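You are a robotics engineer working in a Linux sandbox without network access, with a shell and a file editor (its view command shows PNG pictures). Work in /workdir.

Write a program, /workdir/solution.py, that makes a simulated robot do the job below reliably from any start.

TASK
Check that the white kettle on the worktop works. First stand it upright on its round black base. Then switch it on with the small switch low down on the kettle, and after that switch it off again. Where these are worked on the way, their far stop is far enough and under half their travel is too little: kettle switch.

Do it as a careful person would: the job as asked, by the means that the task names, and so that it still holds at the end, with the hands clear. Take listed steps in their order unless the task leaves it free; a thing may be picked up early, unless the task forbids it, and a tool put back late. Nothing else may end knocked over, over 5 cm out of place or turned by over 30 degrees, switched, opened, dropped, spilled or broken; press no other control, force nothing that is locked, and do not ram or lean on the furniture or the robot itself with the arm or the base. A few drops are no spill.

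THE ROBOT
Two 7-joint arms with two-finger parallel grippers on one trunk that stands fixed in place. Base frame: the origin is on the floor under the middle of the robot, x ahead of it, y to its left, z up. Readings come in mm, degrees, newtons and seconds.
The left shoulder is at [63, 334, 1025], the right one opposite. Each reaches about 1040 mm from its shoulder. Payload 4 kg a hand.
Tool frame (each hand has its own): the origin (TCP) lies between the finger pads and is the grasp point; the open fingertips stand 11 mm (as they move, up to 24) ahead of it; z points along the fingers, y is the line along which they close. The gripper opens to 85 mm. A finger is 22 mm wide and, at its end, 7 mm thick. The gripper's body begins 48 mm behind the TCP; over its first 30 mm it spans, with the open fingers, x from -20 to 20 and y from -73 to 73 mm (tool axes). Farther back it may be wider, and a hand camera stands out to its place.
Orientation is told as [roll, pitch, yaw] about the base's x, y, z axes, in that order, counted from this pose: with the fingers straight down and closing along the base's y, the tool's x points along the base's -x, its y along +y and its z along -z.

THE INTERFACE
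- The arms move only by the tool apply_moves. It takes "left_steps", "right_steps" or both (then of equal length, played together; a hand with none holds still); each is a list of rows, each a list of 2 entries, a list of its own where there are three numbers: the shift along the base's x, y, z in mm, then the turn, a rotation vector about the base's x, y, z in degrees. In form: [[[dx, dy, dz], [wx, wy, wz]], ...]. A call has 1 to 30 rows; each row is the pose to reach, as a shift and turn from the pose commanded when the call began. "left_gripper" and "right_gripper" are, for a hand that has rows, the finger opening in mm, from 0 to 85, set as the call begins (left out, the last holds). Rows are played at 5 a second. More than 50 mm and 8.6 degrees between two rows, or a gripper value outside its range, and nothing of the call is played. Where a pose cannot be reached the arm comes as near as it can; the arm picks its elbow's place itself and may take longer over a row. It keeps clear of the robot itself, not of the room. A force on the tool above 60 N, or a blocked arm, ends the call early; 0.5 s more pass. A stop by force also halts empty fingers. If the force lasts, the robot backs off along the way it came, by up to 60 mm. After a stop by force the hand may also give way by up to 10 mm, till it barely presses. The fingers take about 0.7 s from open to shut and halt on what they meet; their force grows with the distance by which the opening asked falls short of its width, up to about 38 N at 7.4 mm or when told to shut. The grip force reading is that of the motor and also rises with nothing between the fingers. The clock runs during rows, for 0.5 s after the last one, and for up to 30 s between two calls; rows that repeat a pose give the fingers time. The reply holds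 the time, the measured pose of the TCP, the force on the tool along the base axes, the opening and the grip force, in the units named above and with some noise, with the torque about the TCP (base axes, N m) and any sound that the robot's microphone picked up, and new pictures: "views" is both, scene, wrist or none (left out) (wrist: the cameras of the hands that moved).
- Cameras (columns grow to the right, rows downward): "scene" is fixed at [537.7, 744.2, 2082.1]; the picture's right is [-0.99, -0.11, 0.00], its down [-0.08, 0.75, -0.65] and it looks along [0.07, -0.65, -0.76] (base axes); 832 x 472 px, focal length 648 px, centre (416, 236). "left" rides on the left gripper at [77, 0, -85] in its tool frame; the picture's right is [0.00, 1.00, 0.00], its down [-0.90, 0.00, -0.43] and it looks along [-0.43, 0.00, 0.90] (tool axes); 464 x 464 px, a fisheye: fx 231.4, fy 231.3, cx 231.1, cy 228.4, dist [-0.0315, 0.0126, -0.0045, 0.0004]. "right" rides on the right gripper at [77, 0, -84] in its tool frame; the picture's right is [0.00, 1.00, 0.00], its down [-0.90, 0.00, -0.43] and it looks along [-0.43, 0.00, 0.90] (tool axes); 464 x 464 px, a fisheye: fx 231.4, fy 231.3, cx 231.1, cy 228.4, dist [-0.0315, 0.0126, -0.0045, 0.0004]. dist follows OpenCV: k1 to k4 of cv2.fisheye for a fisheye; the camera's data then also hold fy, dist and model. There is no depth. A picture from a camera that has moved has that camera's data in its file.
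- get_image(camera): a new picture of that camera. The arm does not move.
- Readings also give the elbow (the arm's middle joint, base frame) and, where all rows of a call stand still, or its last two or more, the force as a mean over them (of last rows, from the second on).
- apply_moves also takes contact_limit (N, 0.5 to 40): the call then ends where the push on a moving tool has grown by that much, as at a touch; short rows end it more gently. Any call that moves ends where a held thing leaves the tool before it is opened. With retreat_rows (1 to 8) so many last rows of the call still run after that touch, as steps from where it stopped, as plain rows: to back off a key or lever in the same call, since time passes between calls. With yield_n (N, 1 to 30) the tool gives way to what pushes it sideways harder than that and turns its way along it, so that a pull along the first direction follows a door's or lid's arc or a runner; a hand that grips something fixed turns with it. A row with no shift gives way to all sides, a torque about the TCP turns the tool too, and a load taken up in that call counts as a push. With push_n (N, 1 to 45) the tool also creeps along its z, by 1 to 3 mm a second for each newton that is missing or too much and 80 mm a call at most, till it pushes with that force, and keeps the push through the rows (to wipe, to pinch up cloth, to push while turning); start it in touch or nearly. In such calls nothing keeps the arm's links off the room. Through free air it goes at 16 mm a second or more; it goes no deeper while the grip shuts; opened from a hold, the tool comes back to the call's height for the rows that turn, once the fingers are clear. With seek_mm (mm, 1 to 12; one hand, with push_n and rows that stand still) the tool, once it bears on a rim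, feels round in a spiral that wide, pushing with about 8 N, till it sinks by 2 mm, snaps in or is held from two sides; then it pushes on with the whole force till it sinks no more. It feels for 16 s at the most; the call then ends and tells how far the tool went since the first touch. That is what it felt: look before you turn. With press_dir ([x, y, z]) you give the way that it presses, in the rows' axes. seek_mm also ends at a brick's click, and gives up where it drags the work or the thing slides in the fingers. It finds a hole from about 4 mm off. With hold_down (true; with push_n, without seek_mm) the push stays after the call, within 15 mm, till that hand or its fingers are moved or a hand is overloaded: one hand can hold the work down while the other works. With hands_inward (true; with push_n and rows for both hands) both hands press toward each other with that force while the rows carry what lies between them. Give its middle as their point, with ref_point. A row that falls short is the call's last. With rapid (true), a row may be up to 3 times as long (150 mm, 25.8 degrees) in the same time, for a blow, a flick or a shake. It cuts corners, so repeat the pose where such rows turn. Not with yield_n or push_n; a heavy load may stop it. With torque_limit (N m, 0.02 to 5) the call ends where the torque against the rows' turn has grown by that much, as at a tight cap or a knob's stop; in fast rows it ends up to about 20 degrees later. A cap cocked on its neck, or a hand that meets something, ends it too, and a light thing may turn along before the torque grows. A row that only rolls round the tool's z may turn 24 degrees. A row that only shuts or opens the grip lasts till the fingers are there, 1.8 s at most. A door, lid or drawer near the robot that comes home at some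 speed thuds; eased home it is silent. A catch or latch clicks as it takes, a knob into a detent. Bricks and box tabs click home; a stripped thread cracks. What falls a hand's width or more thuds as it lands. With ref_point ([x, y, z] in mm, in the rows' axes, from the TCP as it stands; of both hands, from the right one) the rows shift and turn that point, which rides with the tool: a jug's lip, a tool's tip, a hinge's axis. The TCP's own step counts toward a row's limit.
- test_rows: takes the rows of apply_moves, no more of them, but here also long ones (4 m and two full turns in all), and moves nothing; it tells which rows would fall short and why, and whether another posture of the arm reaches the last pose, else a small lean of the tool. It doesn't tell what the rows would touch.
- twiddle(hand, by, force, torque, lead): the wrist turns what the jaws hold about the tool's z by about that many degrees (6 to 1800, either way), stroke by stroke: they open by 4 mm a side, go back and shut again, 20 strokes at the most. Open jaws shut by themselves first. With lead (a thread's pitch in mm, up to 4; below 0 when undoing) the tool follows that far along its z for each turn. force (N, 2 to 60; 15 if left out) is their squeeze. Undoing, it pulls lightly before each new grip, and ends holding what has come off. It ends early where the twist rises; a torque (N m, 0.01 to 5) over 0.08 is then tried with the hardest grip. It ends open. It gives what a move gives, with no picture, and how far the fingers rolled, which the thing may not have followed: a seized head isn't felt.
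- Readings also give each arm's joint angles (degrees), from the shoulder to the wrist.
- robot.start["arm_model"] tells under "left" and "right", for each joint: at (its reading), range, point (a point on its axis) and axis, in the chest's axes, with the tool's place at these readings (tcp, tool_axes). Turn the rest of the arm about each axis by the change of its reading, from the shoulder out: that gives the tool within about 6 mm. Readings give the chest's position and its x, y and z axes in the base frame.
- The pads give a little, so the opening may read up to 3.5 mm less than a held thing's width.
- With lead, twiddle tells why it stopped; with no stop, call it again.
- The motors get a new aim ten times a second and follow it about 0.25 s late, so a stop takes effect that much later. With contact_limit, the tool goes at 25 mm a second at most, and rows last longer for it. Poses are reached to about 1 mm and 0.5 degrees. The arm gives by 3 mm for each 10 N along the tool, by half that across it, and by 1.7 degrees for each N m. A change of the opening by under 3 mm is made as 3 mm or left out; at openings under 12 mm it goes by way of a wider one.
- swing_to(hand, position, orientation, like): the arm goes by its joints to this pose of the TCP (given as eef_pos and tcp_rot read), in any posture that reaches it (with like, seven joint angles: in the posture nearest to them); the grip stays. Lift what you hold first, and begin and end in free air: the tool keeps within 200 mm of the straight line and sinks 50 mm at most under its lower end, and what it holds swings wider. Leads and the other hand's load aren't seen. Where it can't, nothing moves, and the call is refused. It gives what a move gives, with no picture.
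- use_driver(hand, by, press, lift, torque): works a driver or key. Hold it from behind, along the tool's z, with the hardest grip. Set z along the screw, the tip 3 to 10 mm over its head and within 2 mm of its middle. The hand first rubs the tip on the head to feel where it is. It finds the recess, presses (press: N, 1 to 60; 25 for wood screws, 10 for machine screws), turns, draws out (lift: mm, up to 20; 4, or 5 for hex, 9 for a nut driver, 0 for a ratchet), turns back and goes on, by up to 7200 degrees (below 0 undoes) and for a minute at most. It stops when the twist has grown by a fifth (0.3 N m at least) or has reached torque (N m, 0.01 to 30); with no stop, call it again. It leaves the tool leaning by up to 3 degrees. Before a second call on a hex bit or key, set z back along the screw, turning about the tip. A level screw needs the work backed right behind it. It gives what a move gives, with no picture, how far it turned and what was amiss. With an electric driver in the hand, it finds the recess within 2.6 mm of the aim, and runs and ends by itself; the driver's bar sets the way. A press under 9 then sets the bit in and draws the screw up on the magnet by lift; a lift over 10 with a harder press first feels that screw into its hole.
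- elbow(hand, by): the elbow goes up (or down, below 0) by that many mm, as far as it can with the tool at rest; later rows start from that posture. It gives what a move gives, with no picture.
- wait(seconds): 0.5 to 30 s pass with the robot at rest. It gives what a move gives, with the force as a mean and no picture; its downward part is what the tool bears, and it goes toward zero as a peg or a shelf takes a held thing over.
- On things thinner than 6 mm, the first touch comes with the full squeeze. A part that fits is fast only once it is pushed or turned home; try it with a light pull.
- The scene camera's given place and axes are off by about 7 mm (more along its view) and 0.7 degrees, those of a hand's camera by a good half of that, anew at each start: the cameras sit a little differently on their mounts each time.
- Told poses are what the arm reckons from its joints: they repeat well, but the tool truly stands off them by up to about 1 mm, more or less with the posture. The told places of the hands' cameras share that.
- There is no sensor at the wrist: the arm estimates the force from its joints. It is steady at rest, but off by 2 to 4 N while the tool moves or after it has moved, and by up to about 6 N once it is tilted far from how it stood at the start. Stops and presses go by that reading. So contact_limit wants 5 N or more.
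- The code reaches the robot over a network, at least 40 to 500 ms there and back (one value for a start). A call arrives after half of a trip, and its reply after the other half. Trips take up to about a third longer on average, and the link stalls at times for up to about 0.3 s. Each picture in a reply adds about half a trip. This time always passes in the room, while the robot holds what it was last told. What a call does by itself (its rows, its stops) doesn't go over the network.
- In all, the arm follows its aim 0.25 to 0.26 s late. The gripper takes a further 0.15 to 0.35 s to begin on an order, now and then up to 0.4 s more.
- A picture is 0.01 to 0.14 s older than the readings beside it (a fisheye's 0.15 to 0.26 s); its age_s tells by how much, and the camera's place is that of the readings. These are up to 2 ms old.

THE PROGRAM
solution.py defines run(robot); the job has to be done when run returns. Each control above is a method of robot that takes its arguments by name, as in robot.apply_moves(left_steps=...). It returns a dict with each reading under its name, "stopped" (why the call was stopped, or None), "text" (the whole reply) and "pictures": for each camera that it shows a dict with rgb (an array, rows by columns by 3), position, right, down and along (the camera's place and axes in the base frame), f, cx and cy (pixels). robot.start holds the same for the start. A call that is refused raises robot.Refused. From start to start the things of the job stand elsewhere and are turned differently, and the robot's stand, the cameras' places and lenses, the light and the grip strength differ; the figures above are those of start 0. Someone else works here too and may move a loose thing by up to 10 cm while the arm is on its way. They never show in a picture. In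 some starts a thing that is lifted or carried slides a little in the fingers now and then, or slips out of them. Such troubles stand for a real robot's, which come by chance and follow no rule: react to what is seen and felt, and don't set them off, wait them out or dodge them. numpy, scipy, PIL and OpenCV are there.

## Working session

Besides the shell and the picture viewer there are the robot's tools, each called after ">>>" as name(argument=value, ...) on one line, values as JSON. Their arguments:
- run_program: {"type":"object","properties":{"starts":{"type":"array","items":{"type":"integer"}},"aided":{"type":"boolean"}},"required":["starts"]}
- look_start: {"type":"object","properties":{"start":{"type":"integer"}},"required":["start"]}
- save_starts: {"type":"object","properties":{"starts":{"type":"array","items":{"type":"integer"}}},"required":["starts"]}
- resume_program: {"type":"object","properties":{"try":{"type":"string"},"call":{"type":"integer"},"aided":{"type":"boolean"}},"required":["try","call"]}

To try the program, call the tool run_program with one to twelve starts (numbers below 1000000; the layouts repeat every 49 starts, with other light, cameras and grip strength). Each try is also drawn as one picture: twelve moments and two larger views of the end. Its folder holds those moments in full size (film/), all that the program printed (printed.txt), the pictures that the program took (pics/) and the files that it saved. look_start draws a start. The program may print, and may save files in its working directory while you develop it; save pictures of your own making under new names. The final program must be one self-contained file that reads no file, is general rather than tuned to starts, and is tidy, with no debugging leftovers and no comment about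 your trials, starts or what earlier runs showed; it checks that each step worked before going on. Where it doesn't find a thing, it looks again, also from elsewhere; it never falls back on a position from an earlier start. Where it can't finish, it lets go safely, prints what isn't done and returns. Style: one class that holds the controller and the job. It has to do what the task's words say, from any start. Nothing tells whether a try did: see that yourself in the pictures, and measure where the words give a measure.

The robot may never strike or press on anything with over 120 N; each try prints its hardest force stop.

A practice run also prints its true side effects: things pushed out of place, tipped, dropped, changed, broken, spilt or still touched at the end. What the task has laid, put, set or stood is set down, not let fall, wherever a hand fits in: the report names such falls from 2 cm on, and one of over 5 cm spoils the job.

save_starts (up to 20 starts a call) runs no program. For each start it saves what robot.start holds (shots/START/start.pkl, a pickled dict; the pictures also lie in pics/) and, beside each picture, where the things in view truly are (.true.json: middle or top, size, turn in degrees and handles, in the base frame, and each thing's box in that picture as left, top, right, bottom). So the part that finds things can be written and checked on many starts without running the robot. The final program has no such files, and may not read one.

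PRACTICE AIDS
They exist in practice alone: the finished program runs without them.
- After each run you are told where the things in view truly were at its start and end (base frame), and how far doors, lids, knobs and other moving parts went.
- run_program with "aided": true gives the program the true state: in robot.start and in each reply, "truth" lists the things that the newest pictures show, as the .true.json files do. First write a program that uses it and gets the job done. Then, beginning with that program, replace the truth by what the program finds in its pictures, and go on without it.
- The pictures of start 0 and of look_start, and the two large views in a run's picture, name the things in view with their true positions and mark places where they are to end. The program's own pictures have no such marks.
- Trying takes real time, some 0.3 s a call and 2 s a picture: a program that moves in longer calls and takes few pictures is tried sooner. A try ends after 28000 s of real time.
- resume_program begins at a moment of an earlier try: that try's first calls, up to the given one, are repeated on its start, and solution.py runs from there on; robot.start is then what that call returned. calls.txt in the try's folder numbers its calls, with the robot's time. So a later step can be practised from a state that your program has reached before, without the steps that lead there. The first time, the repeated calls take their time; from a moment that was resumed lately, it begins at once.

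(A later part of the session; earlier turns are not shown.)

```bash
cd /workdir && cat src/see.py
```

```text
# ---------------------------------------------------------------- what the things look like

DARK, LIGHT, PLAIN, UNKNOWN = range(4)
CAMERAS = ('scene', 'left', 'right')
MOUNT_SPREAD = np.array([[5, 5, 10, .45, .45, .45, .15]] + [[3, 3, 5, .3, .3, .3, .15]] * 2)
VIEW_SPREAD = np.array([.7, .7, .7, .08, .08, .08])
GRID_STEP = 5.
WORK_AREA = ((50., 1300.), (-950., 1150.))
FAIR_FIT, GOOD_FIT = 0.5, 0.68
LOOSE = {'kettle': (6., 3.), 'base': (2., 0.7)}


def ring(radius, z, x=0., count=48):
    angle = np.radians(np.arange(count) * 360 / count)
    return np.stack([x + radius * np.cos(angle), radius * np.sin(angle), np.full(count, z)], -1)


def block(xs, ys, zs):
    return np.array([(x, y, z) for x in xs for y in ys for z in zs], float)


def kettle_pieces(switch):
    """Convex pieces (tone, corner points) of the kettle, with its switch at that angle."""
    lid = np.concatenate([ring(59, 195), ring(58, 200), ring(30, 205.6)])
    lid[:, 0] = np.maximum(lid[:, 0], -41.8)
    hinge = switch_frame(switch)
    gauge = np.concatenate([block([75], (-13, 13), [35]), block([65], (-13, 13), [150])])
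    pieces = [(DARK, np.concatenate([ring(77.6, 1), ring(77.6, 16)])),
              (LIGHT, np.concatenate([ring(78.8, 16), ring(61, 195)])),
              (UNKNOWN, np.array([(-80, 0, 197), (-38, 48, 197), (-38, -48, 197), (-55, 0, 185)], float)),
              (DARK, lid),
              (DARK, np.concatenate([ring(11.5, z, -12.8, 16) for z in (218.4, 224.4)])),
              (UNKNOWN, block((55, 66), (-20, 20), (194, 201))),
              (UNKNOWN, place(turn('z', -110), gauge)),
              (DARK, place(hinge, block((25, 54), (-12.6, 12.6), (-2.3, 1)))),
              (UNKNOWN, place(hinge, block((4, 20), (-5, 5), (-3, 3))))]
    sin, cos = np.sin(np.radians(np.linspace(0, 90, 5))), np.cos(np.radians(np.linspace(0, 90, 5)))
    spine_x = np.concatenate([[66], 96.2 + 25.7 * sin, 93.5 + 33 * cos, [78]])
    spine_z = np.concatenate([[178.7], 153 + 25.7 * cos, 73.4 - 33 * sin, [40.4]])
    heading = [90, 90, 112.5, 135, 157.5, 178, 180, 202.5, 225, 247.5, 270, 270]
    hoops = place(shift(spine_x, 0, spine_z) @ turn('y', heading), ring(1, 0, count=20) * [11, 11.4, 1])
    return pieces + [(DARK, np.concatenate(pair)) for pair in zip(hoops, hoops[1:])]


def pieces_of(name, switch):
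    if name == 'kettle':
        return kettle_pieces(switch)
    if name == 'base':
        return [(DARK, np.concatenate([ring(90.1, 1), ring(90.1, 21.6)]))]
    if name == 'mug':
        return [(UNKNOWN, np.concatenate([ring(46, 0, count=12), ring(46, 98, count=12)]))]
    return [(PLAIN, block((-135, 135), (-85, 85), (0, 190)))]


def marks(points, weight, kind):
    """Marks (x, y, z, weight, kind). The kind is a tint, or the bearing from an edge's dark side to its light side."""
    kinds = np.broadcast_to(kind, len(points))
    return [(*point, weight / len(points), kind) for point, kind in zip(points, kinds)]


def rim_marks(radius, z, weight):
    return marks(ring(radius, z, count=24), weight, np.arange(24) * 15.)


def bar_marks(xs, y, half_width, z, weight, bearing=0.):
    """Both long edges of a dark bar."""
    sides = [(side, block(np.linspace(*xs, 5), [y + side * half_width], [z])) for side in (1, -1)]
    return [mark for side, points in sides for mark in marks(place(turn('z', bearing), points), weight / 2, bearing + 90. * side)]


def template(name):
    """The yaws to try, the marks that do not turn with the thing and those that do."""
    if name == 'kettle':
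        return (np.arange(0, 360, 7.5), rim_marks(59, 198, .5) + marks(ring(48, 198, count=8), .15, 'dark')
                + marks(ring(76, 198, count=8), -.15, 'dark'),
                bar_marks((76, 116), 0, 11, 178, .3) + bar_marks((102, 122), 0, 13, 22, .1, SWITCH_BEARING))
    if name == 'base':
        return [0], (rim_marks(92, 11, .5) + marks(ring(72, 16, count=16), .5, 'dark')
                     + marks(ring(112, 11, count=16), -.4, 'dark')), []
    if name == 'mug':
        walls = [mark for z in (10, 35, 60) for mark in marks(ring(30, z, count=8), .33, 'green')]
        return (np.arange(0, 360, 15), walls + marks(ring(58, 35, count=12), -.5, 'green'),
                marks(block((58, 64, 70), [0], [60]), .2, 'green') + marks(block((58, 70), (-18, 18), [60]), -.4, 'green'))
    slots = [mark for y in (-28, 28) for mark in bar_marks((-65, 65), y, 16, 190, .3)]
    ends = [mark for side in (1, -1) for mark in marks(block([84 * side], (-35, -21, 21, 35), [190]), .1, 90. - 90 * side)]
    return np.arange(-90, 90, 5), [], (slots + ends + marks(block((-60, 0, 60), (-28, 28), [190]), .2, 'dark')
                                      + marks(block((-60, 0, 60), (-70, 70), [190]), -.2, 'dark'))


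# ---------------------------------------------------------------- pictures

def pixels(view, p):
    """Where points of the camera's frame appear in the picture."""
    lens = view['lens']
    if lens.get('model') != 'fisheye':
        return p[..., :2] / np.maximum(p[..., 2:], 1) * lens['f'] + (lens['cx'], lens['cy'])
    off = np.linalg.norm(p[..., :2], axis=-1, keepdims=True) + 1e-9
    angle = np.minimum(np.arctan2(off, p[..., 2:]), 1.6)
    angle = angle * np.polyval(list(lens['dist'])[::-1] + [1], angle ** 2)
    return p[..., :2] / off * angle * (lens['f'], lens['fy']) + (lens['cx'], lens['cy'])


def sample(image, spots, outside=0, smooth=True):
    flat = spots.reshape(len(spots), -1, 2).astype(np.float32)
    values = cv2.remap(image, flat, None, cv2.INTER_LINEAR if smooth else cv2.INTER_NEAREST,
                       borderMode=cv2.BORDER_CONSTANT, borderValue=outside)
    return values.reshape(spots.shape[:-1])


def nudged(T, change):
    return T @ shift(*change[:3]) @ spin(change[3:6])


def make_view(camera, picture, mount, robot_balls):
    """A picture with its camera's pose, its tints and a mask of where the robot hides nothing."""
    told = np.eye(4)
    told[:3] = np.array([picture[key] for key in ('right', 'down', 'along', 'position')]).T
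    told[:3, :3] = Rotation.from_matrix(told[:3, :3]).as_matrix()
    rgb = picture['rgb'].astype(np.float32)
    view = {'camera': camera, 'lens': picture, 'told': told, 'pose': nudged(told, mount),
            'gray': cv2.GaussianBlur(rgb.mean(2), (0, 0), 0.6)}
    free = np.ones(rgb.shape[:2], np.uint8)
    if picture.get('model') == 'fisheye':
        free = cv2.circle(0 * free, (int(picture['cx']), int(picture['cy'])), int(1.04 * picture['f']), 1, -1)
        free[int(picture['cy'] + 0.54 * picture['fy']):] = 0
    for centre, radius in zip(local(view['pose'], robot_balls[:, :3]), robot_balls[:, 3] + 3):
        distance = np.linalg.norm(centre)
        if centre[2] > 0 and distance > radius + 15:
            across = unit(np.cross(centre, (0.1, 1, 0)))
            rim = ring(radius * distance / np.sqrt(distance ** 2 - radius ** 2), 0, count=12)
            rim = centre + rim[:, :1] * across + rim[:, 1:2] * np.cross(unit(centre), across)
            cv2.fillPoly(free, [np.clip(pixels(view, rim), -3000, 3000).round().astype(np.int32)], 0)
    view['free'] = free = cv2.morphologyEx(free, cv2.MORPH_OPEN, np.ones((13, 13)))
    view['level'] = level = np.percentile(view['gray'][free > 0], 60) if free.any() else 255.
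    soft = cv2.GaussianBlur(rgb, (0, 0), 1.)
    green = (soft[..., 1] - np.maximum(soft[..., 0], soft[..., 2])) / (soft[..., 1] + 20)
    view['green'] = np.clip((green - 0.08) / 0.1, 0, 1)
    view['dark'] = np.clip((0.7 - view['gray'] / level) / 0.3, 0, 1) * (1 - view['green'])
    return view


def outline(view, corners):
    """Points along the outline of a convex piece, in order, some pixels apart."""
    p = local(view['pose'], corners)
    axis = unit(p.mean(0))
    if axis[2] < 0.25 or (p @ axis).min() < 15:
        return None
    across = unit(np.cross((0, 1, 0), axis))
    flat = p @ np.stack([across, np.cross(axis, across)], -1) / (p @ axis)[:, None]
    order = cv2.convexHull((flat * 1000).astype(np.float32), returnPoints=False).ravel()
    order = np.append(order, order[0])
    run = np.append(0, np.cumsum(np.linalg.norm(np.diff(pixels(view, p[order]), axis=0), axis=1)))
    spots = np.linspace(0, run[-1], int(np.clip(run[-1] / 1.5, 8, 400)), endpoint=False)
    return np.stack([np.interp(spots, run, corners[order, k]) for k in range(3)], -1)


def paint(view, things, switch=0.):
    """Draws the things' pieces from far to near. Gives the picture of piece numbers and the pieces."""
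    pieces = [(name, tone, place(pose, corners)) for name, pose in things.items()
              for tone, corners in pieces_of(name, switch)]
    pieces.sort(key=lambda piece: -np.linalg.norm(piece[2].mean(0) - view['pose'][:3, 3]))
    numbers = np.zeros(view['gray'].shape, np.uint8)
    drawn = [(None, PLAIN, None)]
    for name, tone, corners in pieces:
        edge = outline(view, corners)
        if edge is not None:
            polygon = np.clip(pixels(view, local(view['pose'], edge)), -3000, 3000)
            cv2.fillPoly(numbers, [(polygon * 8).round().astype(np.int32)], len(drawn), shift=3)
            drawn.append((name, tone, edge))
    return numbers, drawn


def model_edges(view, things, switch):
    """Where dark should meet light: the thing, the point and the way to the light side in the picture."""
    numbers, drawn = paint(view, things, switch)
    tones = np.where(view['free'], np.array([piece[1] for piece in drawn], np.uint8)[numbers], np.uint8(UNKNOWN))
    names, points, normals = [], [np.zeros((0, 3))], [np.zeros((0, 2))]
    for number, (name, tone, edge) in enumerate(drawn):
        if tone not in (DARK, LIGHT):
            continue
        spots = pixels(view, local(view['pose'], edge))
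        along = unit(np.roll(spots, -1, 0) - np.roll(spots, 1, 0))
        outward = along[:, ::-1] * (1, -1)
        probes = spots[:, None] + np.array([-3.5, -1.5, 2, 4])[:, None] * outward[:, None]
        seen = sample(tones, probes, UNKNOWN, False)
        beyond = (seen[:, 2:] == DARK) if tone == LIGHT else (seen[:, 2:] == LIGHT) | (seen[:, 2:] == PLAIN)
        good = (sample(numbers, probes, 0, False)[:, 1] == number) & (seen[:, :2] == tone).all(1) & beyond.all(1)
        good &= (np.arange(len(good)) % 2 == 0) & ((along * np.roll(along, 1, 0)).sum(1) > 0.9)
        names += [name] * good.sum()
        points.append(edge[good])
        normals.append(outward[good] * (1 if tone == DARK else -1))
    return np.array(names, str), np.concatenate(points), np.concatenate(normals)


def find_edges(view, spots, normals, reach):
    """How far along each normal a step from dark to light lies, and how clear it is."""
    steps = np.arange(-reach - 3, reach + 3.1, 0.5)
    sideways = normals[:, None, None, ::-1] * (1, -1) * np.array([-1., 0, 1])[:, None]
    profile = sample(view['gray'], spots[:, None, None] + steps[:, None, None] * normals[:, None, None] + sideways).mean(2)
    slope = (profile[:, 8:-4] - profile[:, 4:-8])
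    inner, outer = profile[:, 1:-11], profile[:, 11:-1]
    clear = np.clip((outer - inner) / (outer + 0.1 * view['level']), 0, 1)
    steps = steps[6:-6]
    peak = np.zeros(slope.shape, bool)
    peak[:, 1:-1] = (slope[:, 1:-1] >= slope[:, :-2]) & (slope[:, 1:-1] > slope[:, 2:]) & (slope[:, 1:-1] > 0.04 * view['level'])
    merit = peak * clear * np.sqrt(np.maximum(slope, 0)) * np.exp(-0.5 * (steps / reach) ** 2)
    best, rows = np.clip(merit.argmax(1), 1, len(steps) - 2), np.arange(len(spots))
    before, at, after = (slope[rows, best + k] for k in (-1, 0, 1))
    fine = np.clip(0.25 * (after - before) / np.maximum(2 * at - before - after, 1e-3), -0.25, 0.25)
    return steps[best] + fine, np.clip((clear[rows, best] - 0.15) / 0.2, 0, 1) * peak[rows, best]


def plane_maps(view, free, xs, ys, z):
    """What a view shows on a level plane: its tints, its edges by bearing, and where it sees at all."""
    spots = pixels(view, local(view['pose'], np.stack(np.broadcast_arrays(xs[:, None], ys, WORKTOP + z), -1)))
    seen = sample(free, spots, 0, False).astype(np.float32)
    along_x, along_y = np.gradient(cv2.GaussianBlur(np.log(sample(view['gray'], spots) + 0.05 * view['level']), (0, 0), 0.7))
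    steep = np.hypot(along_x, along_y) + 1e-6
    return {'seen': seen, 'dark': seen * sample(view['dark'], spots), 'green': seen * sample(view['green'], spots),
            'edge': seen * np.clip((steep - 0.03) / 0.1, 0, 1), 'x': along_x / steep, 'y': along_y / steep}


def search(views, name, known, slack, area=WORK_AREA, count=1):
    """The likeliest poses of a thing on the worktop, each with its score from 0 to 1."""
    yaws, fixed, turning = template(name)
    xs, ys = (np.arange(low, high, GRID_STEP) for low, high in area)
    border = 30

    def response(planes, chosen, yaw, seen=False):
        score = np.zeros((len(xs) - 2 * border, len(ys) - 2 * border), np.float32)
        cos, sin = np.cos(np.radians(yaw)), np.sin(np.radians(yaw))
        for x, y, z, weight, kind in chosen:
            maps = planes[z]
            kind = 'seen' if seen else kind if isinstance(kind, str) else round((kind + yaw) / 15) % 24
            if kind not in maps:
                facing = maps['x'] * np.float32(np.cos(kind * np.pi / 12)) + maps['y'] * np.float32(np.sin(kind * np.pi / 12))
                maps[kind] = maps['edge'] * np.clip(facing * 4 - 3, 0, 1)
            i, j = border + round((x * cos - y * sin) / GRID_STEP), border + round((x * sin + y * cos) / GRID_STEP)
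            score += float(max(weight, 0) if seen else weight) * maps[kind][i:i + score.shape[0], j:j + score.shape[1]]
        return score

    total, coverage = 0., 0.
    for view in views:
        free = view['free'] * (paint(view, known)[0] == 0)
        planes = {z: plane_maps(view, free, xs, ys, z) for z in {mark[2] for mark in fixed + turning}}
        still = response(planes, fixed, 0)
        near = np.ones((2 * round(slack[view['camera']] / GRID_STEP) + 1,) * 2)
        scores = (still + response(planes, turning, yaw) for yaw in yaws)
        total = total + np.array([0.8 * cv2.dilate(score, near) + 0.2 * score for score in scores])
        coverage = coverage + response(planes, fixed + turning, 0, seen=True)
    total = total / (coverage + 1.5)
    found = []
    for _ in range(count):
        k, i, j = np.unravel_index(total.argmax(), total.shape)
        found.append((standing(xs[i + border], ys[j + border], yaws[k]), float(total[k, i, j])))
        total[:, max(i - 10, 0):i + 11, max(j - 10, 0):j + 11] = -1
    return found


OWN_EDGES = np.array([[(-11, 42.5, -18), (-11, 42.6, 7)], [(-8, 42.5, 11), (8, 42.6, 11)],
                      [(19.5, 23.6, -55.4), (19.5, 32, -46)], [(14, 7.5, -50.5), (14, 11.5, -50.5)]], float)


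def own_edges(view):
    """Points on the outline of the open hand in its own camera, and the way to the light side."""
    points, normals = [np.zeros((0, 3))], [np.zeros((0, 2))]
    for side in (1, -1) if 'open hand' in view else ():
        for ends in OWN_EDGES * (1, side, 1):
            points.append(place(view['open hand'], np.linspace(*ends, 6)))
            along = unit(np.gradient(pixels(view, local(view['pose'], points[-1])), axis=0))
            normals.append(along[:, ::-1] * (side, -side))
    return np.concatenate(points), np.concatenate(normals)


def edge_errors(view, things, switch, reach, bloom):
    """How far the edges in a picture lie from the model's, and how that changes with the poses."""
    names, points, normals = model_edges(view, things, switch)
    own_points, own_normals = own_edges(view)
    names = np.append(names, ['hand'] * len(own_points))
    points, normals = np.concatenate([points, own_points]), np.concatenate([normals, own_normals])
    if not len(points):
        return None
    p = local(view['pose'], points)
    spots = pixels(view, p)
    error, clear = find_edges(view, spots, normals, reach)
    slope = np.stack([((pixels(view, p + 0.1 * step) - spots) * normals).sum(1) * 10 for step in np.eye(3)], -1)
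    return {'names': names, 'error': error - bloom, 'clear': clear, 'points': points,
            'spread': np.hypot(0.6, 0.6 * np.linalg.norm(slope, axis=1)),
            'by camera': -np.column_stack([slope, np.radians(np.cross(p, slope))]),
            'by point': slope @ view['pose'][:3, :3].T}


def refine(views, things, calibration, freedom, switch=0., reaches=(12, 8, 5, 3)):
    """Fits the poses of the things named in freedom, and the cameras' mounts, to the edges in the views.

    freedom gives the spread of each thing's height and tilt. Returns the things, the calibration and,
    for each thing, the share of its edges that were found.
    """
    things, first = dict(things), dict(things)
    mounts, trust = calibration['mounts'].copy(), calibration['trust']
    slips = np.zeros((len(views), 6))
    slot = {name: 21 + slips.size + 6 * i for i, name in enumerate(freedom)}
    size = 21 + slips.size + 6 * len(slot)
    prior = np.zeros((size, size))
    prior[:21, :21] = trust
    spreads = [VIEW_SPREAD] * len(views) + [(30, 30, rise, tilt, tilt, 0.1 if name == 'base' else 15)
                                            for name, (rise, tilt) in freedom.items()]
    prior[21:, 21:] = np.diag(np.concatenate(spreads) ** -2.)
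    for reach in reaches:
        rows, found = [np.zeros((0, size))], []
        for i, view in enumerate(views):
            camera = CAMERAS.index(view['camera'])
            view['pose'] = nudged(view['told'], mounts[camera, :6] + slips[i])
            edges = edge_errors(view, things, switch, reach, mounts[camera, 6])
            if edges is None:
                continue
            J = np.zeros((len(edges['error']), size))
            J[:, 7 * camera:7 * camera + 6], J[:, 7 * camera + 6] = edges['by camera'], 1
            on_hand = edges['names'] == 'hand'
            J[~on_hand, 21 + 6 * i:27 + 6 * i] = edges['by camera'][~on_hand]
            for name, at in slot.items():
                mine = edges['names'] == name
                lever, slope = edges['points'][mine] - things[name][:3, 3], edges['by point'][mine]
                J[mine, at:at + 6] = np.column_stack([slope, np.radians(np.cross(lever, slope))])
            rows.append(J)
            found.append(edges)
        if not found:
            return things, calibration, dict.fromkeys(slot, 0.)
        J = np.concatenate(rows)
        names, error, clear, spread = (np.concatenate([edges[key] for edges in found]) for key in ('names', 'error', 'clear', 'spread'))
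        drift = np.concatenate([(mounts - calibration['mounts']).ravel(), slips.ravel()] +
                               [np.concatenate(offset(first[name], things[name])) for name in slot])
        step = np.zeros(size)
        for scale in np.geomspace(reach / 2, max(reach / 6, 0.7), 8):
            weight = 0.5 * clear / spread ** 2 / (1 + ((error - J @ step) / (spread * scale * 1.5)) ** 2) ** 2
            information = prior + J.T @ (weight[:, None] * J)
            step = np.linalg.solve(information, J.T @ (weight * error) - prior @ drift)
        mounts += step[:21].reshape(3, 7)
        slips += step[21:21 + slips.size].reshape(-1, 6)
        for name, at in slot.items():
            moved = spin(step[at + 3:at + 6]) @ things[name]
            moved[:3, 3] = things[name][:3, 3] + step[at:at + 3]
            things[name] = moved
    matched = clear * (abs(error - J @ step) < 1.5 * spread)
    quality = {name: matched[names == name].sum() / ((names == name).sum() + 10) for name in slot}
    learnt = np.linalg.inv(np.linalg.inv(information)[:21, :21])
    trust = 0.85 * learnt + 0.15 * np.diag(MOUNT_SPREAD.ravel() ** -2.)
    return things, {'mounts': mounts, 'trust': trust}, quality


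def fresh_calibration():
    return {'mounts': np.zeros((3, 7)), 'trust': np.diag(MOUNT_SPREAD.ravel() ** -2.)}


def fit(views, things, calibration, freedom, switch):
    """Refines until the poses have come to rest."""
    for _ in range(3):
        before = things
        things, learnt, quality = refine(views, before, calibration, freedom, switch)
        if all(np.linalg.norm(offset(before[name], things[name])) < 4 for name in freedom):
            break
    return things, learnt, quality


def best_fit(views, name, poses, things, calibration):
    """Fits a thing from one pose after the other. Gives the pose that fits best and the quality of that fit."""
    best = (None, 0.)
    for pose in poses:
        fitted, _, quality = fit(views, {**things, name: pose}, calibration, {name: LOOSE[name]}, 0.)
        best = max(best, (fitted[name], quality[name]), key=lambda item: item[1])
        if best[1] > GOOD_FIT:
            break
    return best


def find(views, name, things, calibration, slack):
    """Looks all over the worktop for the kettle or the base. Gives its pose and the quality of the fit."""
    poses = [pose for pose, _ in search(views, name, without(things, name, 'base'), slack, count=5)]
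    pose, quality = best_fit(views, name, poses, things, calibration)
    if name == 'kettle' and 0.2 < quality < GOOD_FIT:
        poses = standing(*pose[:2, 3], yaw_of(pose) + np.arange(0, 360, 20), pose[2, 3] - WORKTOP)
        return best_fit(views, name, poses, things, calibration)
    return pose, quality


def switch_match(views, things, angle):
    """The share of the paddle's edges that show where they would with the switch at that angle."""
    found, sought = 0., 5.
    for view in views:
        edges = edge_errors(view, things, angle, 3, 0.)
        if edges:
            on_paddle = box_distance(local(things['kettle'] @ switch_frame(angle), edges['points']), (40, 0, 0), (15, 13, 3)) < 0.5
            found += (edges['clear'] * np.exp(-0.5 * (edges['error'] / edges['spread']) ** 2))[on_paddle].sum()
            sought += on_paddle.sum()
    return found / sought


def lamp_glow(view, kettle):
    """How much the brightest spot on the paddle outshines all that lies round it."""
    spots = block(np.arange(30, 48), np.arange(-6, 7), [2])[:, None] + np.concatenate([[(0, 0, 0)], ring(7, 0, count=8)])
    gray = sample(view['gray'], pixels(view, local(view['pose'], place(kettle @ switch_frame(SWITCH_TRAVEL), spots))))
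    return (gray[:, 0] - gray[:, 1:].max(1)).max() / view['level']
```

```bash
cd /workdir && cat dev/debug.py dev/truth.py dev/lg.py dev/exp10.py; ls tries* runs* 2>/dev/null | head; ls
```

```text
import pickle,time,traceback
np.set_printoptions(suppress=True,linewidth=200)
class Dbg(KettleCheck):
    def __init__(s,robot):
        s.T={}; s.shots=[]; s.logf=open('log.txt','w'); super().__init__(robot); s.note(robot.start)
    def log(s,*a): print(f"{s.state['time']:6.1f}",*a,file=s.logf,flush=True)
    def note(s,o):
        for x in o.get('truth') or []:
            n=x['name']
            if n=='kettle base' and 'top' not in x: n='base body'
            s.T[n]=x
    def call(s,control,**a):
        try: o=super().call(control,**a)
        except s.robot.Refused as e: s.log('REFUSED',control,str(e)[:200],a.get('hand'),np.round(a.get('like',[])),'from',[np.round(s.state[h+'_joint angles']) for h in HANDS]); raise
        s.note(o)
        if control!='get_image':
            h=a.get('hand') or ('left' if 'left_steps' in a else 'right')
            ex=[l for l in o['text'].split('\n') if not l.startswith(('left_','right_','time','chest','taken','hardest','stops so')) and 'joints allow a turn' not in l]
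            s.log(' ',control[:5],h[0],len(a.get(h+'_steps',[])),np.round(o[h+'_eef_pos']).astype(int),'F',o[h+'_wrist_force'],'g',o[h+'_finger_gap'],'q',np.round(o[h+'_joint angles']).astype(int),'s%.0f'%swivel_of(h,np.array(o[h+'_joint angles'])),'t%.0f'%load_room(h,np.array(o[h+'_joint angles'])) if s.holder else '',('like',np.round(a['like']).astype(int)) if 'like' in a and abs(np.array(a['like'])-o[h+'_joint angles']).max()>6 else '',' | '.join(e[:100].replace('the force on the tool changed by as much as was asked; the commanded pose now lies','touch') for e in ex))
        return o
    def take_views(s,pictures):
        super().take_views(pictures)
        s.shots.append(dict(pictures=pictures,state={k:v for k,v in s.state.items() if k not in('pictures','truth')},things=dict(s.things),cal=s.calibration,truth=dict(s.T),switch=s.switch,holder=s.holder,in_hand=s.in_hand,room=s.room))
    def track(s,slack):
        t=time.process_time(); q=super().track(slack); W=truth_world(s.T)
        out=[]
        for n in ('kettle','base'):
            if n in s.things:
                P=s.things[n]; e=''
                if n in W: e=' err'+str(np.r_[(P-W[n])[:3,3],wrap(yaw_of(P)-yaw_of(W[n])) if n=='kettle' else 0].round(1))
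                out.append(f"{n[0]} q{q.get(n,0):.2f} {P[:3,3].round(1)} y{yaw_of(P):.0f} t{tilt_of(P):.1f}{e}")
        s.log(f'LOOK{len(s.shots)-1}',' ; '.join(out),f"tt{s.T.get('kettle',{}).get('tilt')} {time.process_time()-t:.1f}s"); return q
    def spot_obstacles(s,slack,afresh):
        old=dict(s.things); super().spot_obstacles(slack,afresh); W=truth_world(s.T)
        for n in ('toaster','mug'):
            if n in s.things and s.things[n] is not old.get(n): s.log('   spot',n,s.things[n][:2,3],yaw_of(s.things[n]).round(),'true',(W[n][:2,3].round(),yaw_of(W[n]).round()) if n in W else '')
    def approach(s,plan):
        s.log('PLAN',plan['hand'],'turn %.0f lean %.0f'%(plan['angle'],np.degrees(np.arcsin(abs(plan['grasp'][2,1])))) if plan['do']=='turn' else 'carry to %.0f n%d %s'%(yaw_of(plan['route'][-1]),len(plan['route']),plan['onto base']) if plan['do']=='carry' else 'switch dip %d'%plan['dip'],np.round(plan['postures'][0]),plan.get('swivels',np.array([])).round().astype(int).tolist())
        r=super().approach(plan)
        if not r: s.log('MOVED')
        return r
    def read_switch(s,hand):
        super().read_switch(hand); s.log('SWITCH glow %.2f'%lamp_glow(s.views[CAMERAS.index(hand)],s.things['kettle']),[round(float(switch_match(s.views,s.things,a)),2) for a in (0,7,14)],'true',s.T.get('kettle switch',{}).get('now'))
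    def let_go(s):
        e=traceback.format_exc().strip().split('\n')[-1]
        if e!='NoneType: None': s.log('SETBACK',e)
        super().let_go()
def run(robot):
    d=Dbg(robot)
    try: d.run()
    finally:
        for sh in d.shots:
            sh['pictures']={c:{**p,'rgb':cv2.imencode('.jpg',np.ascontiguousarray(p['rgb']),[cv2.IMWRITE_JPEG_QUALITY,97])[1]} for c,p in sh['pictures'].items()}
        pickle.dump(d.shots,open('shots.pkl','wb'))
def truth_world(T):
    W={}
    if 'kettle' in T:
        k=T['kettle']; a=np.radians(k['yaw'])
        W['kettle']=standing(k['centre'][0]-31*np.cos(a),k['centre'][1]-31*np.sin(a),k['yaw'],k['centre'][2]-1008)
    if 'kettle base' in T: W['base']=standing(*T['kettle base']['top'][:2])
    elif 'base body' in T: W['base']=standing(*T['base body']['centre'][:2])
    if 'mug' in T:
        k=T['mug']; a=np.radians(k['yaw'])
        W['mug']=standing(k['centre'][0]-19*np.cos(a),k['centre'][1]-19*np.sin(a),k['yaw'])
    if 'toaster' in T: W['toaster']=standing(*T['toaster']['centre'][:2],T['toaster']['yaw']+90)
    elif 'toaster browning dial' in T:
        d=T['toaster browning dial']; yaw=np.degrees(np.arctan2(d['axis'][1],d['axis'][0]))
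        W['toaster']=standing(*d['centre'][:2],yaw)@shift(141,30,0)
    elif 'toaster lever' in T:
        d=T['toaster lever']; h=np.array(d['handles'][0]);c=np.array(d['centre']); yaw=np.degrees(np.arctan2(*(c-h)[1::-1]))
        W['toaster']=standing(*c[:2],yaw)@shift(31,0,0)
    return W
import sys,re
run=sys.argv[1]; t0,t1=(float(a) for a in (sys.argv[2:4] or (0,9999)))
brief=len(sys.argv)<3 or len(sys.argv)>4
for l in open(f'/workdir/runs/{run}/log.txt'):
    try: t=float(l.split()[0])
    except: continue
    if not t0<=t<=t1: continue
    if brief and not re.search('PLAN|SETBACK|MOVED|leant|REFUSED|blocked|thud',l): continue
    l=re.sub(r'\s+',' ',l).replace('[ ','[').replace(' ]',']').replace(',','')
    l=re.sub(r'(\d)\.\d?(?=[ \]])',r'\1',l); l=re.sub(r' y-?0 t',' t',l); l=re.sub(r"\('like' array\((.*?)\)\)",r'like\1',l)
    l=re.sub(r'stopped in row (\d+) \(\w+ hand\): (the force on the tool changed.*)?',r'STOP\1 ',l).replace('apply ','')
    print(l[:170])

def swivel_of(h,q):
    T,e,w,_=arm_pose(h,q); along=unit(w-SHOULDER[h]); up=unit(UP-along[2]*along); o=e-SHOULDER[h]
    return np.degrees(np.arctan2(o@np.cross(along,up),o@up))
def run(robot):
    d=Dbg(robot); d.glance(); d.survey(); h='left'
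    for yaw,xy in ((90,(554,-187)),(150,(700,0))):
        T=way_out(h,standing(*xy,yaw)@CARRY_GRASP)[-1]
        J=lambda s,f: solve_arm(h,T,s,f)[0]
        f=max((1,-1),key=lambda f: joint_room(J(-40,f))-0.01*abs(J(-40,f)[4:]).sum())
        d.swing(h,J(-20,f),T); print('start',round(swivel_of(h,d.reading(h,'joint angles'))))
        for s in (-40,-60,-60,-80,-50,-30,0,20,40,60,-10):
            t=d.state['time']
            try: d.call('swing_to',hand=h,position=T[:3,3].tolist(),orientation=told_angles(T),like=J(s,f).tolist())
            except robot.Refused as e: print(s,'refused',J(s,f).round()); continue
            q=d.reading(h,'joint angles'); print(s,'->',round(swivel_of(h,q)),J(s,f).round().astype(int),q.round().astype(int),round(d.state['time']-t,1))
        for s in (-30,-60,-80,-40,-20):
            z=solve_arm(h,T,s,f)[1][2]; t=d.state['time']
            r=d.call('elbow',hand=h,by=float(z-d.reading(h,'elbow')[2]))
            print('elbow',s,'->',round(swivel_of(h,d.reading(h,'joint angles'))),round(d.state['time']-t,1),[l for l in r['text'].split('\n') if not l.startswith(('left_','right_','time','chest','taken'))])
runs:
004_start9
005_start9
006_start34
007_start36
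008_start36
009_start42
009_start44
010_start14
010_start19
__pycache__
dev
mk.sh
out
pics
runs
shots
solution.py
src
src_bak1
src_bak2
src_bak3
start0
```

```bash
cd /workdir && ls runs | tail -30 | tr '\n' ' '; for r in 024_start60 024_start93; do echo == $r; python3 dev/lg.py $r; done; python3 dev/lg.py 024_start60 0 140 | head -70
```

```text
017_start8 017_start9 018_start0 019_start34 019_start42 019_start8 019_start9 020_start0 020_start14 020_start15 020_start6 020_start7 021_start101 022_start1 022_start18 022_start2 022_start30 022_start37 022_start39 022_start43 022_start5 023_start2 024_start18 024_start30 024_start60 024_start68 024_start70 024_start76 024_start84 024_start93 == 024_start60
 12 PLAN right turn 40 lean 0 [13 5 -0 61 -10 89 54] [] 
 47 PLAN left carry to -172 n25 True [82 24 77 109 59 -78 -67] [30 30 30 30 30 30 30 30 40 50 50 50 60 60 70 70 70 70 80 80 80 80 80 80 80] 
 117 SETBACK RuntimeError: the left elbow did not get where it was sent 
 147 PLAN left carry to -172 n15 True [74 40 84 99 43 -60 -78] [50 60 60 70 80 80 80 80 80 80 80 80 80 80 80] 
 179 SETBACK RuntimeError: the kettle has slid in the fingers 
 213 PLAN left carry to -174 n14 True [88 31 85 108 37 -44 -63] [40 50 60 70 70 70 70 80 80 80 80 80 80 80] 
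 299 PLAN left switch dip 46 [-11 41 0 32 -49 68 75] [] 
== 024_start93
 10 PLAN right turn 170 lean 30 [55 36 13 30 37 92 -28] [] 
 60 PLAN left turn 20 lean 0 [49 -7 -0 81 14 70 148] [] 
 103 PLAN left carry to -169 n17 True [38 19 -57 105 -77 -101 65] [-20 -20 -20 -20 -20 -20 -20 -20 -20 -20 -20 -20 -20 -20 -20 -20 -20] 
 103 REFUSED swing_to it found no way there; nothing moved left [43 15 -42 96 -52 -54 79] from [array([58 2 2 70 21 80 121]) array([-31 3 -1 79 -50 94 83])] 
 103 REFUSED swing_to it found no way there; nothing moved left [28 -5 -12 89 -8 -26 105] from [array([58 2 2 70 21 80 121]) array([-31 3 -1 79 -50 94 83])] 
 158 SETBACK RuntimeError: a thing has moved while the kettle was on its way 
 184 PLAN left carry to -172 n4 True [-19 26 -69 104 -54 -68 66] [-30 -30 -30 -30] 
 224 SETBACK RuntimeError: the kettle does not come to rest over its base 
 247 PLAN left carry to -163 n3 True [51 59 104 90 49 -41 -113] [80 80 80] 
 276 SETBACK RuntimeError: the kettle has slid in the fingers 
 303 PLAN left carry to -166 n3 True [56 59 102 86 63 -27 -127] [80 80 80] 
 335 l 2 [887 330 1095] F [0 -2 -10] g 22 q [45 86 93 91 -4 -35 -85] s90 t35 the left wrist leant on something up to 12 N 
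 337 l 1 [901 333 1092] F [2 -5 -5] g 22 q [43 85 92 88 -3 -35 -85] s88 t28 the left wrist leant on something up to 14 N 
 338 l 1 [900 337 1101] F [4 -4 -12] g 22 q [42 87 94 88 -5 -35 -86] s91 t28 the left wrist leant on something up to 35 N 
 338 SETBACK RuntimeError: the kettle has slid in the fingers 
 341 l 21 [896 342 1108] F [3 -2 -8] g 22 q [42 86 94 88 -7 -35 -84] s91 the left wrist leant on something up to 123 N | STOP9 the arm was blocked (hand on something outs
 343 l 3 [896 340 1106] F [3 -4 -8] g 50 q [43 87 94 88 -6 -35 -86] s91 the left wrist leant on something up to 26 N 
 355 swing l 0 [662 392 1228] F [2 -1 2] g 50 q [24 11 26 79 15 48 -40] s7 heard: thud 
 396 SETBACK RuntimeError: the kettle and its base were not both found 
 452 SETBACK RuntimeError: the kettle and its base were not both found 
 0 LOOK0 k q0.88 [506 -240 910] y68 t0 err[0 -1 0 -0] ; b q0.71 [964 121 911] t0 err[2 -2 1 0] tt0 0.9s 
 0 spot toaster [785 -390] 0 true (array([787 -392]) np.float64(-2.0)) 
 0 spot mug [580 95] 15 true (array([591 99]) np.float64(158.0)) 
 5 swing l 0 [470 290 1290] F [3 -1 -1] g 85 q [-17 -1 12 83 -49 89 79] s-0 like[-29 -1 0 83 -49 89 79] 
 12 swing r 0 [470 -290 1290] F [2 1 2] g 85 q [-2 -2 13 74 -28 87 52] s1 like[-15 -2 0 74 -29 87 52] 
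 12 LOOK1 k q0.87 [506 -241 911] y68 t0 err[-0 -1 1 0] ; b q0.80 [963 123 910] t0 err[1 -0 0 0] tt0 0.1s 
 12 spot toaster [785 -395] 0 true (array([787 -393]) np.float64(-2.0)) 
 12 spot mug [585 105] 150 true (array([591 99]) np.float64(158.0)) 
 12 PLAN right turn 40 lean 0 [13 5 -0 61 -10 89 54] [] 
 19 swing r 0 [486 -172 1290] F [0 1 2] g 85 q [13 5 -1 61 -10 89 54] s0 
 19 LOOK2 k q0.87 [505 -241 910] y68 t0 err[-0 -1 0 0] ; b q0.81 [963 122 909] t0 err[1 -1 -0 0] tt0 0.1s 
 27 r 7 [542 -152 1133] F [1 0 3] g 50 q [14 24 -2 62 -7 89 52] s1 
 27 LOOK3 k q0.90 [506 -241 910] y68 t0 err[-0 -1 0 0] ; b q0.78 [963 122 910] t0 err[1 -1 -0 0] tt0 0.1s 
 31 r 3 [546 -145 1090] F [0 -0 0] g 50 q [15 24 -2 68 -7 81 52] s1 
 32 r 3 [546 -145 1090] F [1 0 1] g 23 q [15 24 -2 68 -7 81 52] s1 
 36 r 11 [474 -141 1090] F [4 1 1] g 23 q [10 20 -11 76 -6 84 88] s5 
 38 r 3 [474 -141 1089] F [2 0 1] g 50 q [10 20 -11 75 -6 85 88] s5 
 47 r 10 [413 -177 1290] F [1 0 1] g 50 q [2 -1 -10 67 -14 94 94] s-0 
 47 LOOK4 k q0.83 [505 -240 910] y108 t0 err[-0 -1 0 -0] ; b q0.81 [963 123 909] t0 err[1 -1 -0 0] tt0 0.1s 
 47 PLAN left carry to -172 n25 True [82 24 77 109 59 -78 -67] [30 30 30 30 30 30 30 30 40 50 50 50 60 60 70 70 70 70 80 80 80 80 80 80 80] 
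 54 swing r 0 [470 -290 1290] F [1 2 3] g 50 q [-11 -2 4 74 -29 88 53] s0 
 56 r 3 [470 -290 1290] F [1 1 2] g 85 q [-11 -2 4 74 -29 88 53] s0 
 60 swing l 0 [664 463 1214] F [-0 -0 1] g 85 q [18 7 33 94 -3 23 19] s6 
 66 swing l 0 [560 -54 1316] F [1 -0 -3] g 85 q [75 17 69 109 54 -61 -53] s20 
 67 swing l 0 [466 -114 1290] F [2 -2 -2] g 85 q [82 18 73 110 63 -73 -64] s23 
 68 elbow l 0 [465 -114 1290] F [1 -1 -1] g 85 q [85 22 80 110 61 -77 -67] s28 
 68 LOOK5 k q0.89 [505 -239 910] y108 t0 err[-0 -0 0 -0] ; b q0.78 [963 124 909] t0 err[1 -0 -0 0] tt0 0.1s 
 79 l 9 [465 -112 1064] F [3 -2 -1] g 50 q [62 48 54 127 41 -105 -39] s37 
 79 LOOK6 k q0.85 [505 -239 910] y108 t0 err[-0 -0 0 -0] ; b q0.76 [962 124 910] t0 err[0 0 0 0] tt0 0.1s 
 82 l 3 [479 -156 1064] F [1 1 -3] g 50 q [65 49 52 121 37 -97 -42] s37 
 84 l 3 [479 -156 1064] F [2 1 -3] g 23 q [66 49 52 121 37 -97 -42] s37 
 86 elbow l 0 [479 -156 1064] F [3 0 -3] g 23 q [62 46 46 121 38 -94 -38] s32 
 87 l 3 [479 -157 1097] F [3 -2 -15] g 23 q [64 40 48 120 43 -88 -41] s29 t50 
 87 LOOK7 k q0.77 [504 -236 942] y108 t1 err[-1 3 0 -0] ; b q0.77 [962 124 910] t0 err[0 0 0 0] tt1 0.1s 
 91 l 3 [514 -162 1100] F [1 -1 -17] g 23 q [60 44 46 114 41 -90 -43] s31 t47 
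 92 l 2 [532 -147 1100] F [2 -1 -16] g 23 q [56 44 47 112 44 -90 -45] s31 t45 
 94 l 2 [553 -131 1100] F [2 0 -15] g 23 q [53 45 48 109 45 -92 -46] s32 t42 
 95 elbow l 0 [553 -131 1100] F [1 0 -15] g 23 q [53 45 47 109 45 -92 -46] s32 t41 
 96 l 2 [570 -117 1101] F [2 -1 -17] g 23 q [48 45 44 107 48 -92 -46] s30 t38 
 97 l 2 [590 -102 1100] F [3 -0 -16] g 23 q [46 46 44 104 50 -92 -48] s31 t35 
 97 LOOK8 k q0.82 [615 -183 945] y108 t0 err[-0 1 0 -0] ; b q0.76 [963 124 910] t0 err[1 0 0 0] tt1 0.1s 
 100 l 2 [611 -111 1101] F [2 0 -16] g 23 q [51 45 45 108 39 -84 -46] s30 t35 
 101 l 2 [617 -104 1102] F [2 -0 -15] g 23 q [57 43 45 113 28 -76 -41] s29 t44 
 102 elbow l 0 [617 -104 1102] F [2 -0 -14] g 23 q [57 43 45 113 28 -76 -41] s29 t44 
 104 l 3 [652 -109 1102] F [2 -0 -16] g 23 q [56 47 48 107 28 -75 -46] s33 t34 
 105 elbow l 0 [652 -108 1102] F [2 -0 -17] g 23 q [56 47 48 107 28 -74 -46] s34 t34 
 107 l 2 [659 -103 1102] F [2 -1 -16] g 23 q [62 46 49 109 17 -66 -41] s33 t42 
 109 elbow l 0 [660 -103 1102] F [3 -1 -16] g 23 q [62 46 49 109 17 -66 -42] s34 t42 
 110 l 2 [678 -90 1102] F [1 -0 -15] g 23 q [59 47 49 108 19 -67 -43] s34 t38 
 110 LOOK9 k q0.85 [743 -148 947] y137 t0 err[0 -0 0 0] ; b q0.66 [963 124 910] t0 err[1 0 0 0] tt0 0.9s 
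 114 elbow l 0 [678 -88 1101] F [1 -0 -16] g 23 q [59 47 49 108 19 -67 -43] s34 t38 
 115 l 2 [697 -75 1102] F [1 0 -16] g 23 q [56 48 48 106 21 -68 -44] s34 t33 
 117 elbow l 0 [697 -75 1101] F [1 2 -15] g 23 q [56 48 48 106 21 -67 -44] s34 t33 
 117 SETBACK RuntimeError: the left elbow did not get where it was sent 
 121 l 21 [696 -74 1064] F [2 -0 -7] g 23 q [54 52 46 106 17 -72 -42] s35 STOP16 
 124 l 3 [696 -74 1059] F [2 -0 -2] g 50 q [54 52 46 106 17 -72 -42] s35 
 136 l 11 [664 -45 1292] F [2 0 -1] g 50 q [61 23 52 100 44 -46 -55] s22 
```

```bash
cd /workdir && python3 dev/lg.py 024_start60 147 300 | cut -c1-150 | head -60
```

```text
 147 swing r 0 [470 -290 1290] F [2 2 3] g 85 q [-11 -3 3 75 -26 85 47] s0 
 147 LOOK10 k q0.89 [758 -135 910] y138 t0 err[-0 -1 0 -0] ; b q0.74 [962 123 909] t0 err[0 -0 -0 0] tt0 0.1s 
 147 spot toaster [790 -395] 0 true (array([787 -393]) np.float64(-2.0)) 
 147 spot mug [585 100] 135 true (array([591 99]) np.float64(158.0)) 
 147 PLAN left carry to -172 n15 True [74 40 84 99 43 -60 -78] [50 60 60 70 80 80 80 80 80 80 80 80 80 80 80] 
 154 swing l 0 [743 421 1250] F [-0 -0 1] g 84 q [32 17 44 87 8 16 -13] s15 
 158 swing l 0 [660 -46 1290] F [2 0 -0] g 84 q [75 34 80 101 45 -56 -72] s43 
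 159 elbow l 0 [660 -46 1290] F [3 -0 -2] g 84 q [76 39 87 101 44 -61 -78] s50 
 159 LOOK11 k q0.89 [758 -135 910] y138 t0 err[-0 -0 0 -0] ; b q0.65 [963 124 909] t0 err[1 0 -0 0] tt0 1.1s 
 171 l 9 [660 -45 1063] F [2 -0 -0] g 50 q [67 62 70 116 15 -82 -62] s57 
 171 LOOK12 k q0.89 [758 -135 910] y138 t0 err[-0 -0 0 -0] ; b q0.75 [962 124 909] t0 err[0 0 -0 0] tt0 0.1s 
 175 l 3 [694 -76 1063] F [1 -0 -1] g 50 q [66 64 69 107 14 -75 -63] s57 
 176 l 3 [694 -76 1063] F [2 -0 -2] g 23 q [66 64 69 107 14 -75 -63] s57 
 178 elbow l 0 [694 -76 1063] F [1 0 -1] g 23 q [64 60 63 107 15 -74 -58] s51 
 179 l 3 [694 -77 1097] F [3 -0 -13] g 24 q [65 55 66 106 22 -70 -61] s50 t33 
 179 LOOK13 k q0.76 [736 -98 931] y146 t15 err[-21 16 -3 -0] ; b q0.64 [961 122 910] t0 err[-0 -1 0 0] tt16 1.5s 
 179 SETBACK RuntimeError: the kettle has slid in the fingers 
 186 l 16 [658 -50 1061] F [2 -1 -3] g 22 q [65 58 64 116 16 -81 -55] s50 
 188 l 21 [657 -49 1051] F [3 1 -1] g 22 q [64 59 62 116 15 -82 -54] s50 STOP8 
 191 l 3 [657 -50 1051] F [2 -0 -2] g 50 q [64 58 63 116 15 -81 -54] s49 
 202 l 10 [642 -37 1290] F [1 -0 -1] g 50 q [77 30 79 104 47 -54 -69] s37 
 208 swing l 0 [639 407 1235] F [1 0 2] g 50 q [14 6 24 84 -5 44 14] s4 
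 210 swing l 0 [470 290 1290] F [1 1 -1] g 50 q [-8 -3 6 75 -26 85 48] s-1 like[-14 -3 0 75 -27 85 48] 
 212 l 3 [470 290 1290] F [1 1 -1] g 84 q [-8 -3 6 75 -26 85 48] s-1 
 213 swing r 0 [470 -290 1290] F [2 2 1] g 85 q [-11 -3 4 74 -27 86 50] s0 
 213 LOOK14 k q0.91 [734 -95 910] y146 t0 err[0 -1 0 -0] ; b q0.71 [962 124 909] t0 err[0 0 -0 0] tt0 0.2s 
 213 spot toaster [785 -395] 0 true (array([787 -393]) np.float64(-2.0)) 
 213 spot mug [585 100] 135 true (array([591 99]) np.float64(158.0)) 
 213 PLAN left carry to -174 n14 True [88 31 85 108 37 -44 -63] [40 50 60 70 70 70 70 80 80 80 80 80 80 80] 
 221 swing l 0 [727 318 1229] F [0 1 2] g 84 q [50 16 53 96 11 9 -16] s17 
 224 swing l 0 [623 -21 1289] F [2 0 -1] g 84 q [90 26 83 110 36 -42 -57] s34 like[88 31 85 108 37 -44 -63] 
 225 elbow l 0 [623 -22 1290] F [2 0 -2] g 84 q [91 30 88 110 38 -45 -62] s39 
 225 LOOK15 k q0.91 [733 -95 910] y146 t0 err[-0 -0 0 -0] ; b q0.62 [962 123 909] t0 err[0 -0 -0 0] tt0 1.2s 
 237 l 9 [623 -21 1062] F [1 1 -0] g 50 q [75 58 70 126 8 -76 -56] s54 
 237 LOOK16 k q0.88 [733 -95 910] y147 t0 err[-0 -0 0 -0] ; b q0.78 [962 124 909] t0 err[0 0 -0 0] tt0 0.1s 
 241 l 3 [660 -46 1063] F [0 1 -0] g 50 q [73 60 69 117 8 -70 -57] s54 
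 243 l 3 [660 -46 1063] F [0 1 -0] g 22 q [73 60 68 117 8 -70 -57] s54 
 244 elbow l 0 [660 -46 1063] F [0 0 0] g 22 q [68 53 57 117 7 -69 -45] s42 
 245 l 3 [661 -48 1099] F [3 0 -15] g 22 q [69 46 59 116 13 -61 -45] s39 t61 
 245 LOOK17 k q0.82 [729 -93 940] y147 t2 err[-4 1 -3 -0] ; b q0.74 [962 124 909] t0 err[0 0 -0 0] tt1 0.1s 
 248 elbow l 0 [661 -47 1099] F [1 -0 -14] g 22 q [70 47 59 116 12 -63 -45] s40 t62 
 249 l 3 [696 -48 1100] F [0 -0 -14] g 22 q [66 51 60 110 12 -63 -49] s43 t53 
 251 elbow l 0 [696 -49 1100] F [1 1 -16] g 22 q [69 57 69 110 13 -65 -59] s53 t44 
 253 l 3 [732 -50 1102] F [3 -1 -16] g 22 q [65 58 68 104 14 -62 -60] s53 t44 
 254 elbow l 0 [732 -49 1103] F [2 0 -14] g 22 q [68 64 76 104 14 -64 -70] s63 t25 
 256 l 2 [740 -47 1103] F [1 1 -14] g 22 q [74 65 78 102 8 -49 -69] s65 t55 
 257 elbow l 0 [740 -46 1103] F [1 0 -14] g 22 q [74 67 80 102 8 -50 -71] s67 t55 
 258 l 2 [759 -29 1103] F [1 0 -15] g 22 q [71 68 80 101 9 -51 -73] s68 t50 
 260 l 2 [776 -12 1102] F [0 0 -15] g 22 q [67 68 80 99 10 -53 -74] s68 t45 
 260 LOOK18 k q0.87 [856 -46 947] y156 t0 err[-0 0 -0 0] ; b q0.62 [962 125 909] t0 err[0 1 -0 0] tt1 1.3s 
 263 l 2 [793 5 1100] F [0 -0 -15] g 22 q [64 69 80 98 11 -55 -75] s68 t39 
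 264 elbow l 0 [794 5 1102] F [0 2 -15] g 22 q [64 73 85 98 11 -56 -82] s76 t32 
 266 l 2 [810 22 1103] F [2 0 -15] g 22 q [61 73 85 96 11 -57 -82] s75 t29 
 268 elbow l 0 [810 22 1102] F [1 0 -13] g 22 q [62 76 88 96 11 -58 -85] s79 t26 
 269 l 2 [805 42 1103] F [0 -0 -14] g 22 q [67 75 88 97 11 -44 -86] s79 t48 
 270 l 2 [824 58 1102] F [1 -2 -15] g 22 q [63 76 88 95 10 -45 -85] s80 t41 
 272 l 2 [841 76 1102] F [2 0 -13] g 22 q [60 76 88 93 10 -47 -86] s80 t35 
 272 LOOK19 k q0.84 [927 56 948] y166 t0 err[0 1 -0 0] ; b q0.50 [962 125 909] t0 err[0 1 -0 0] tt0 1.3s 
 276 l 2 [839 96 1102] F [0 0 -12] g 22 q [63 76 88 93 7 -33 -84] s80 t45 
 278 l 2 [839 115 1102] F [2 -0 -13] g 22 q [65 76 87 89 2 -17 -79] s79 t50 
```

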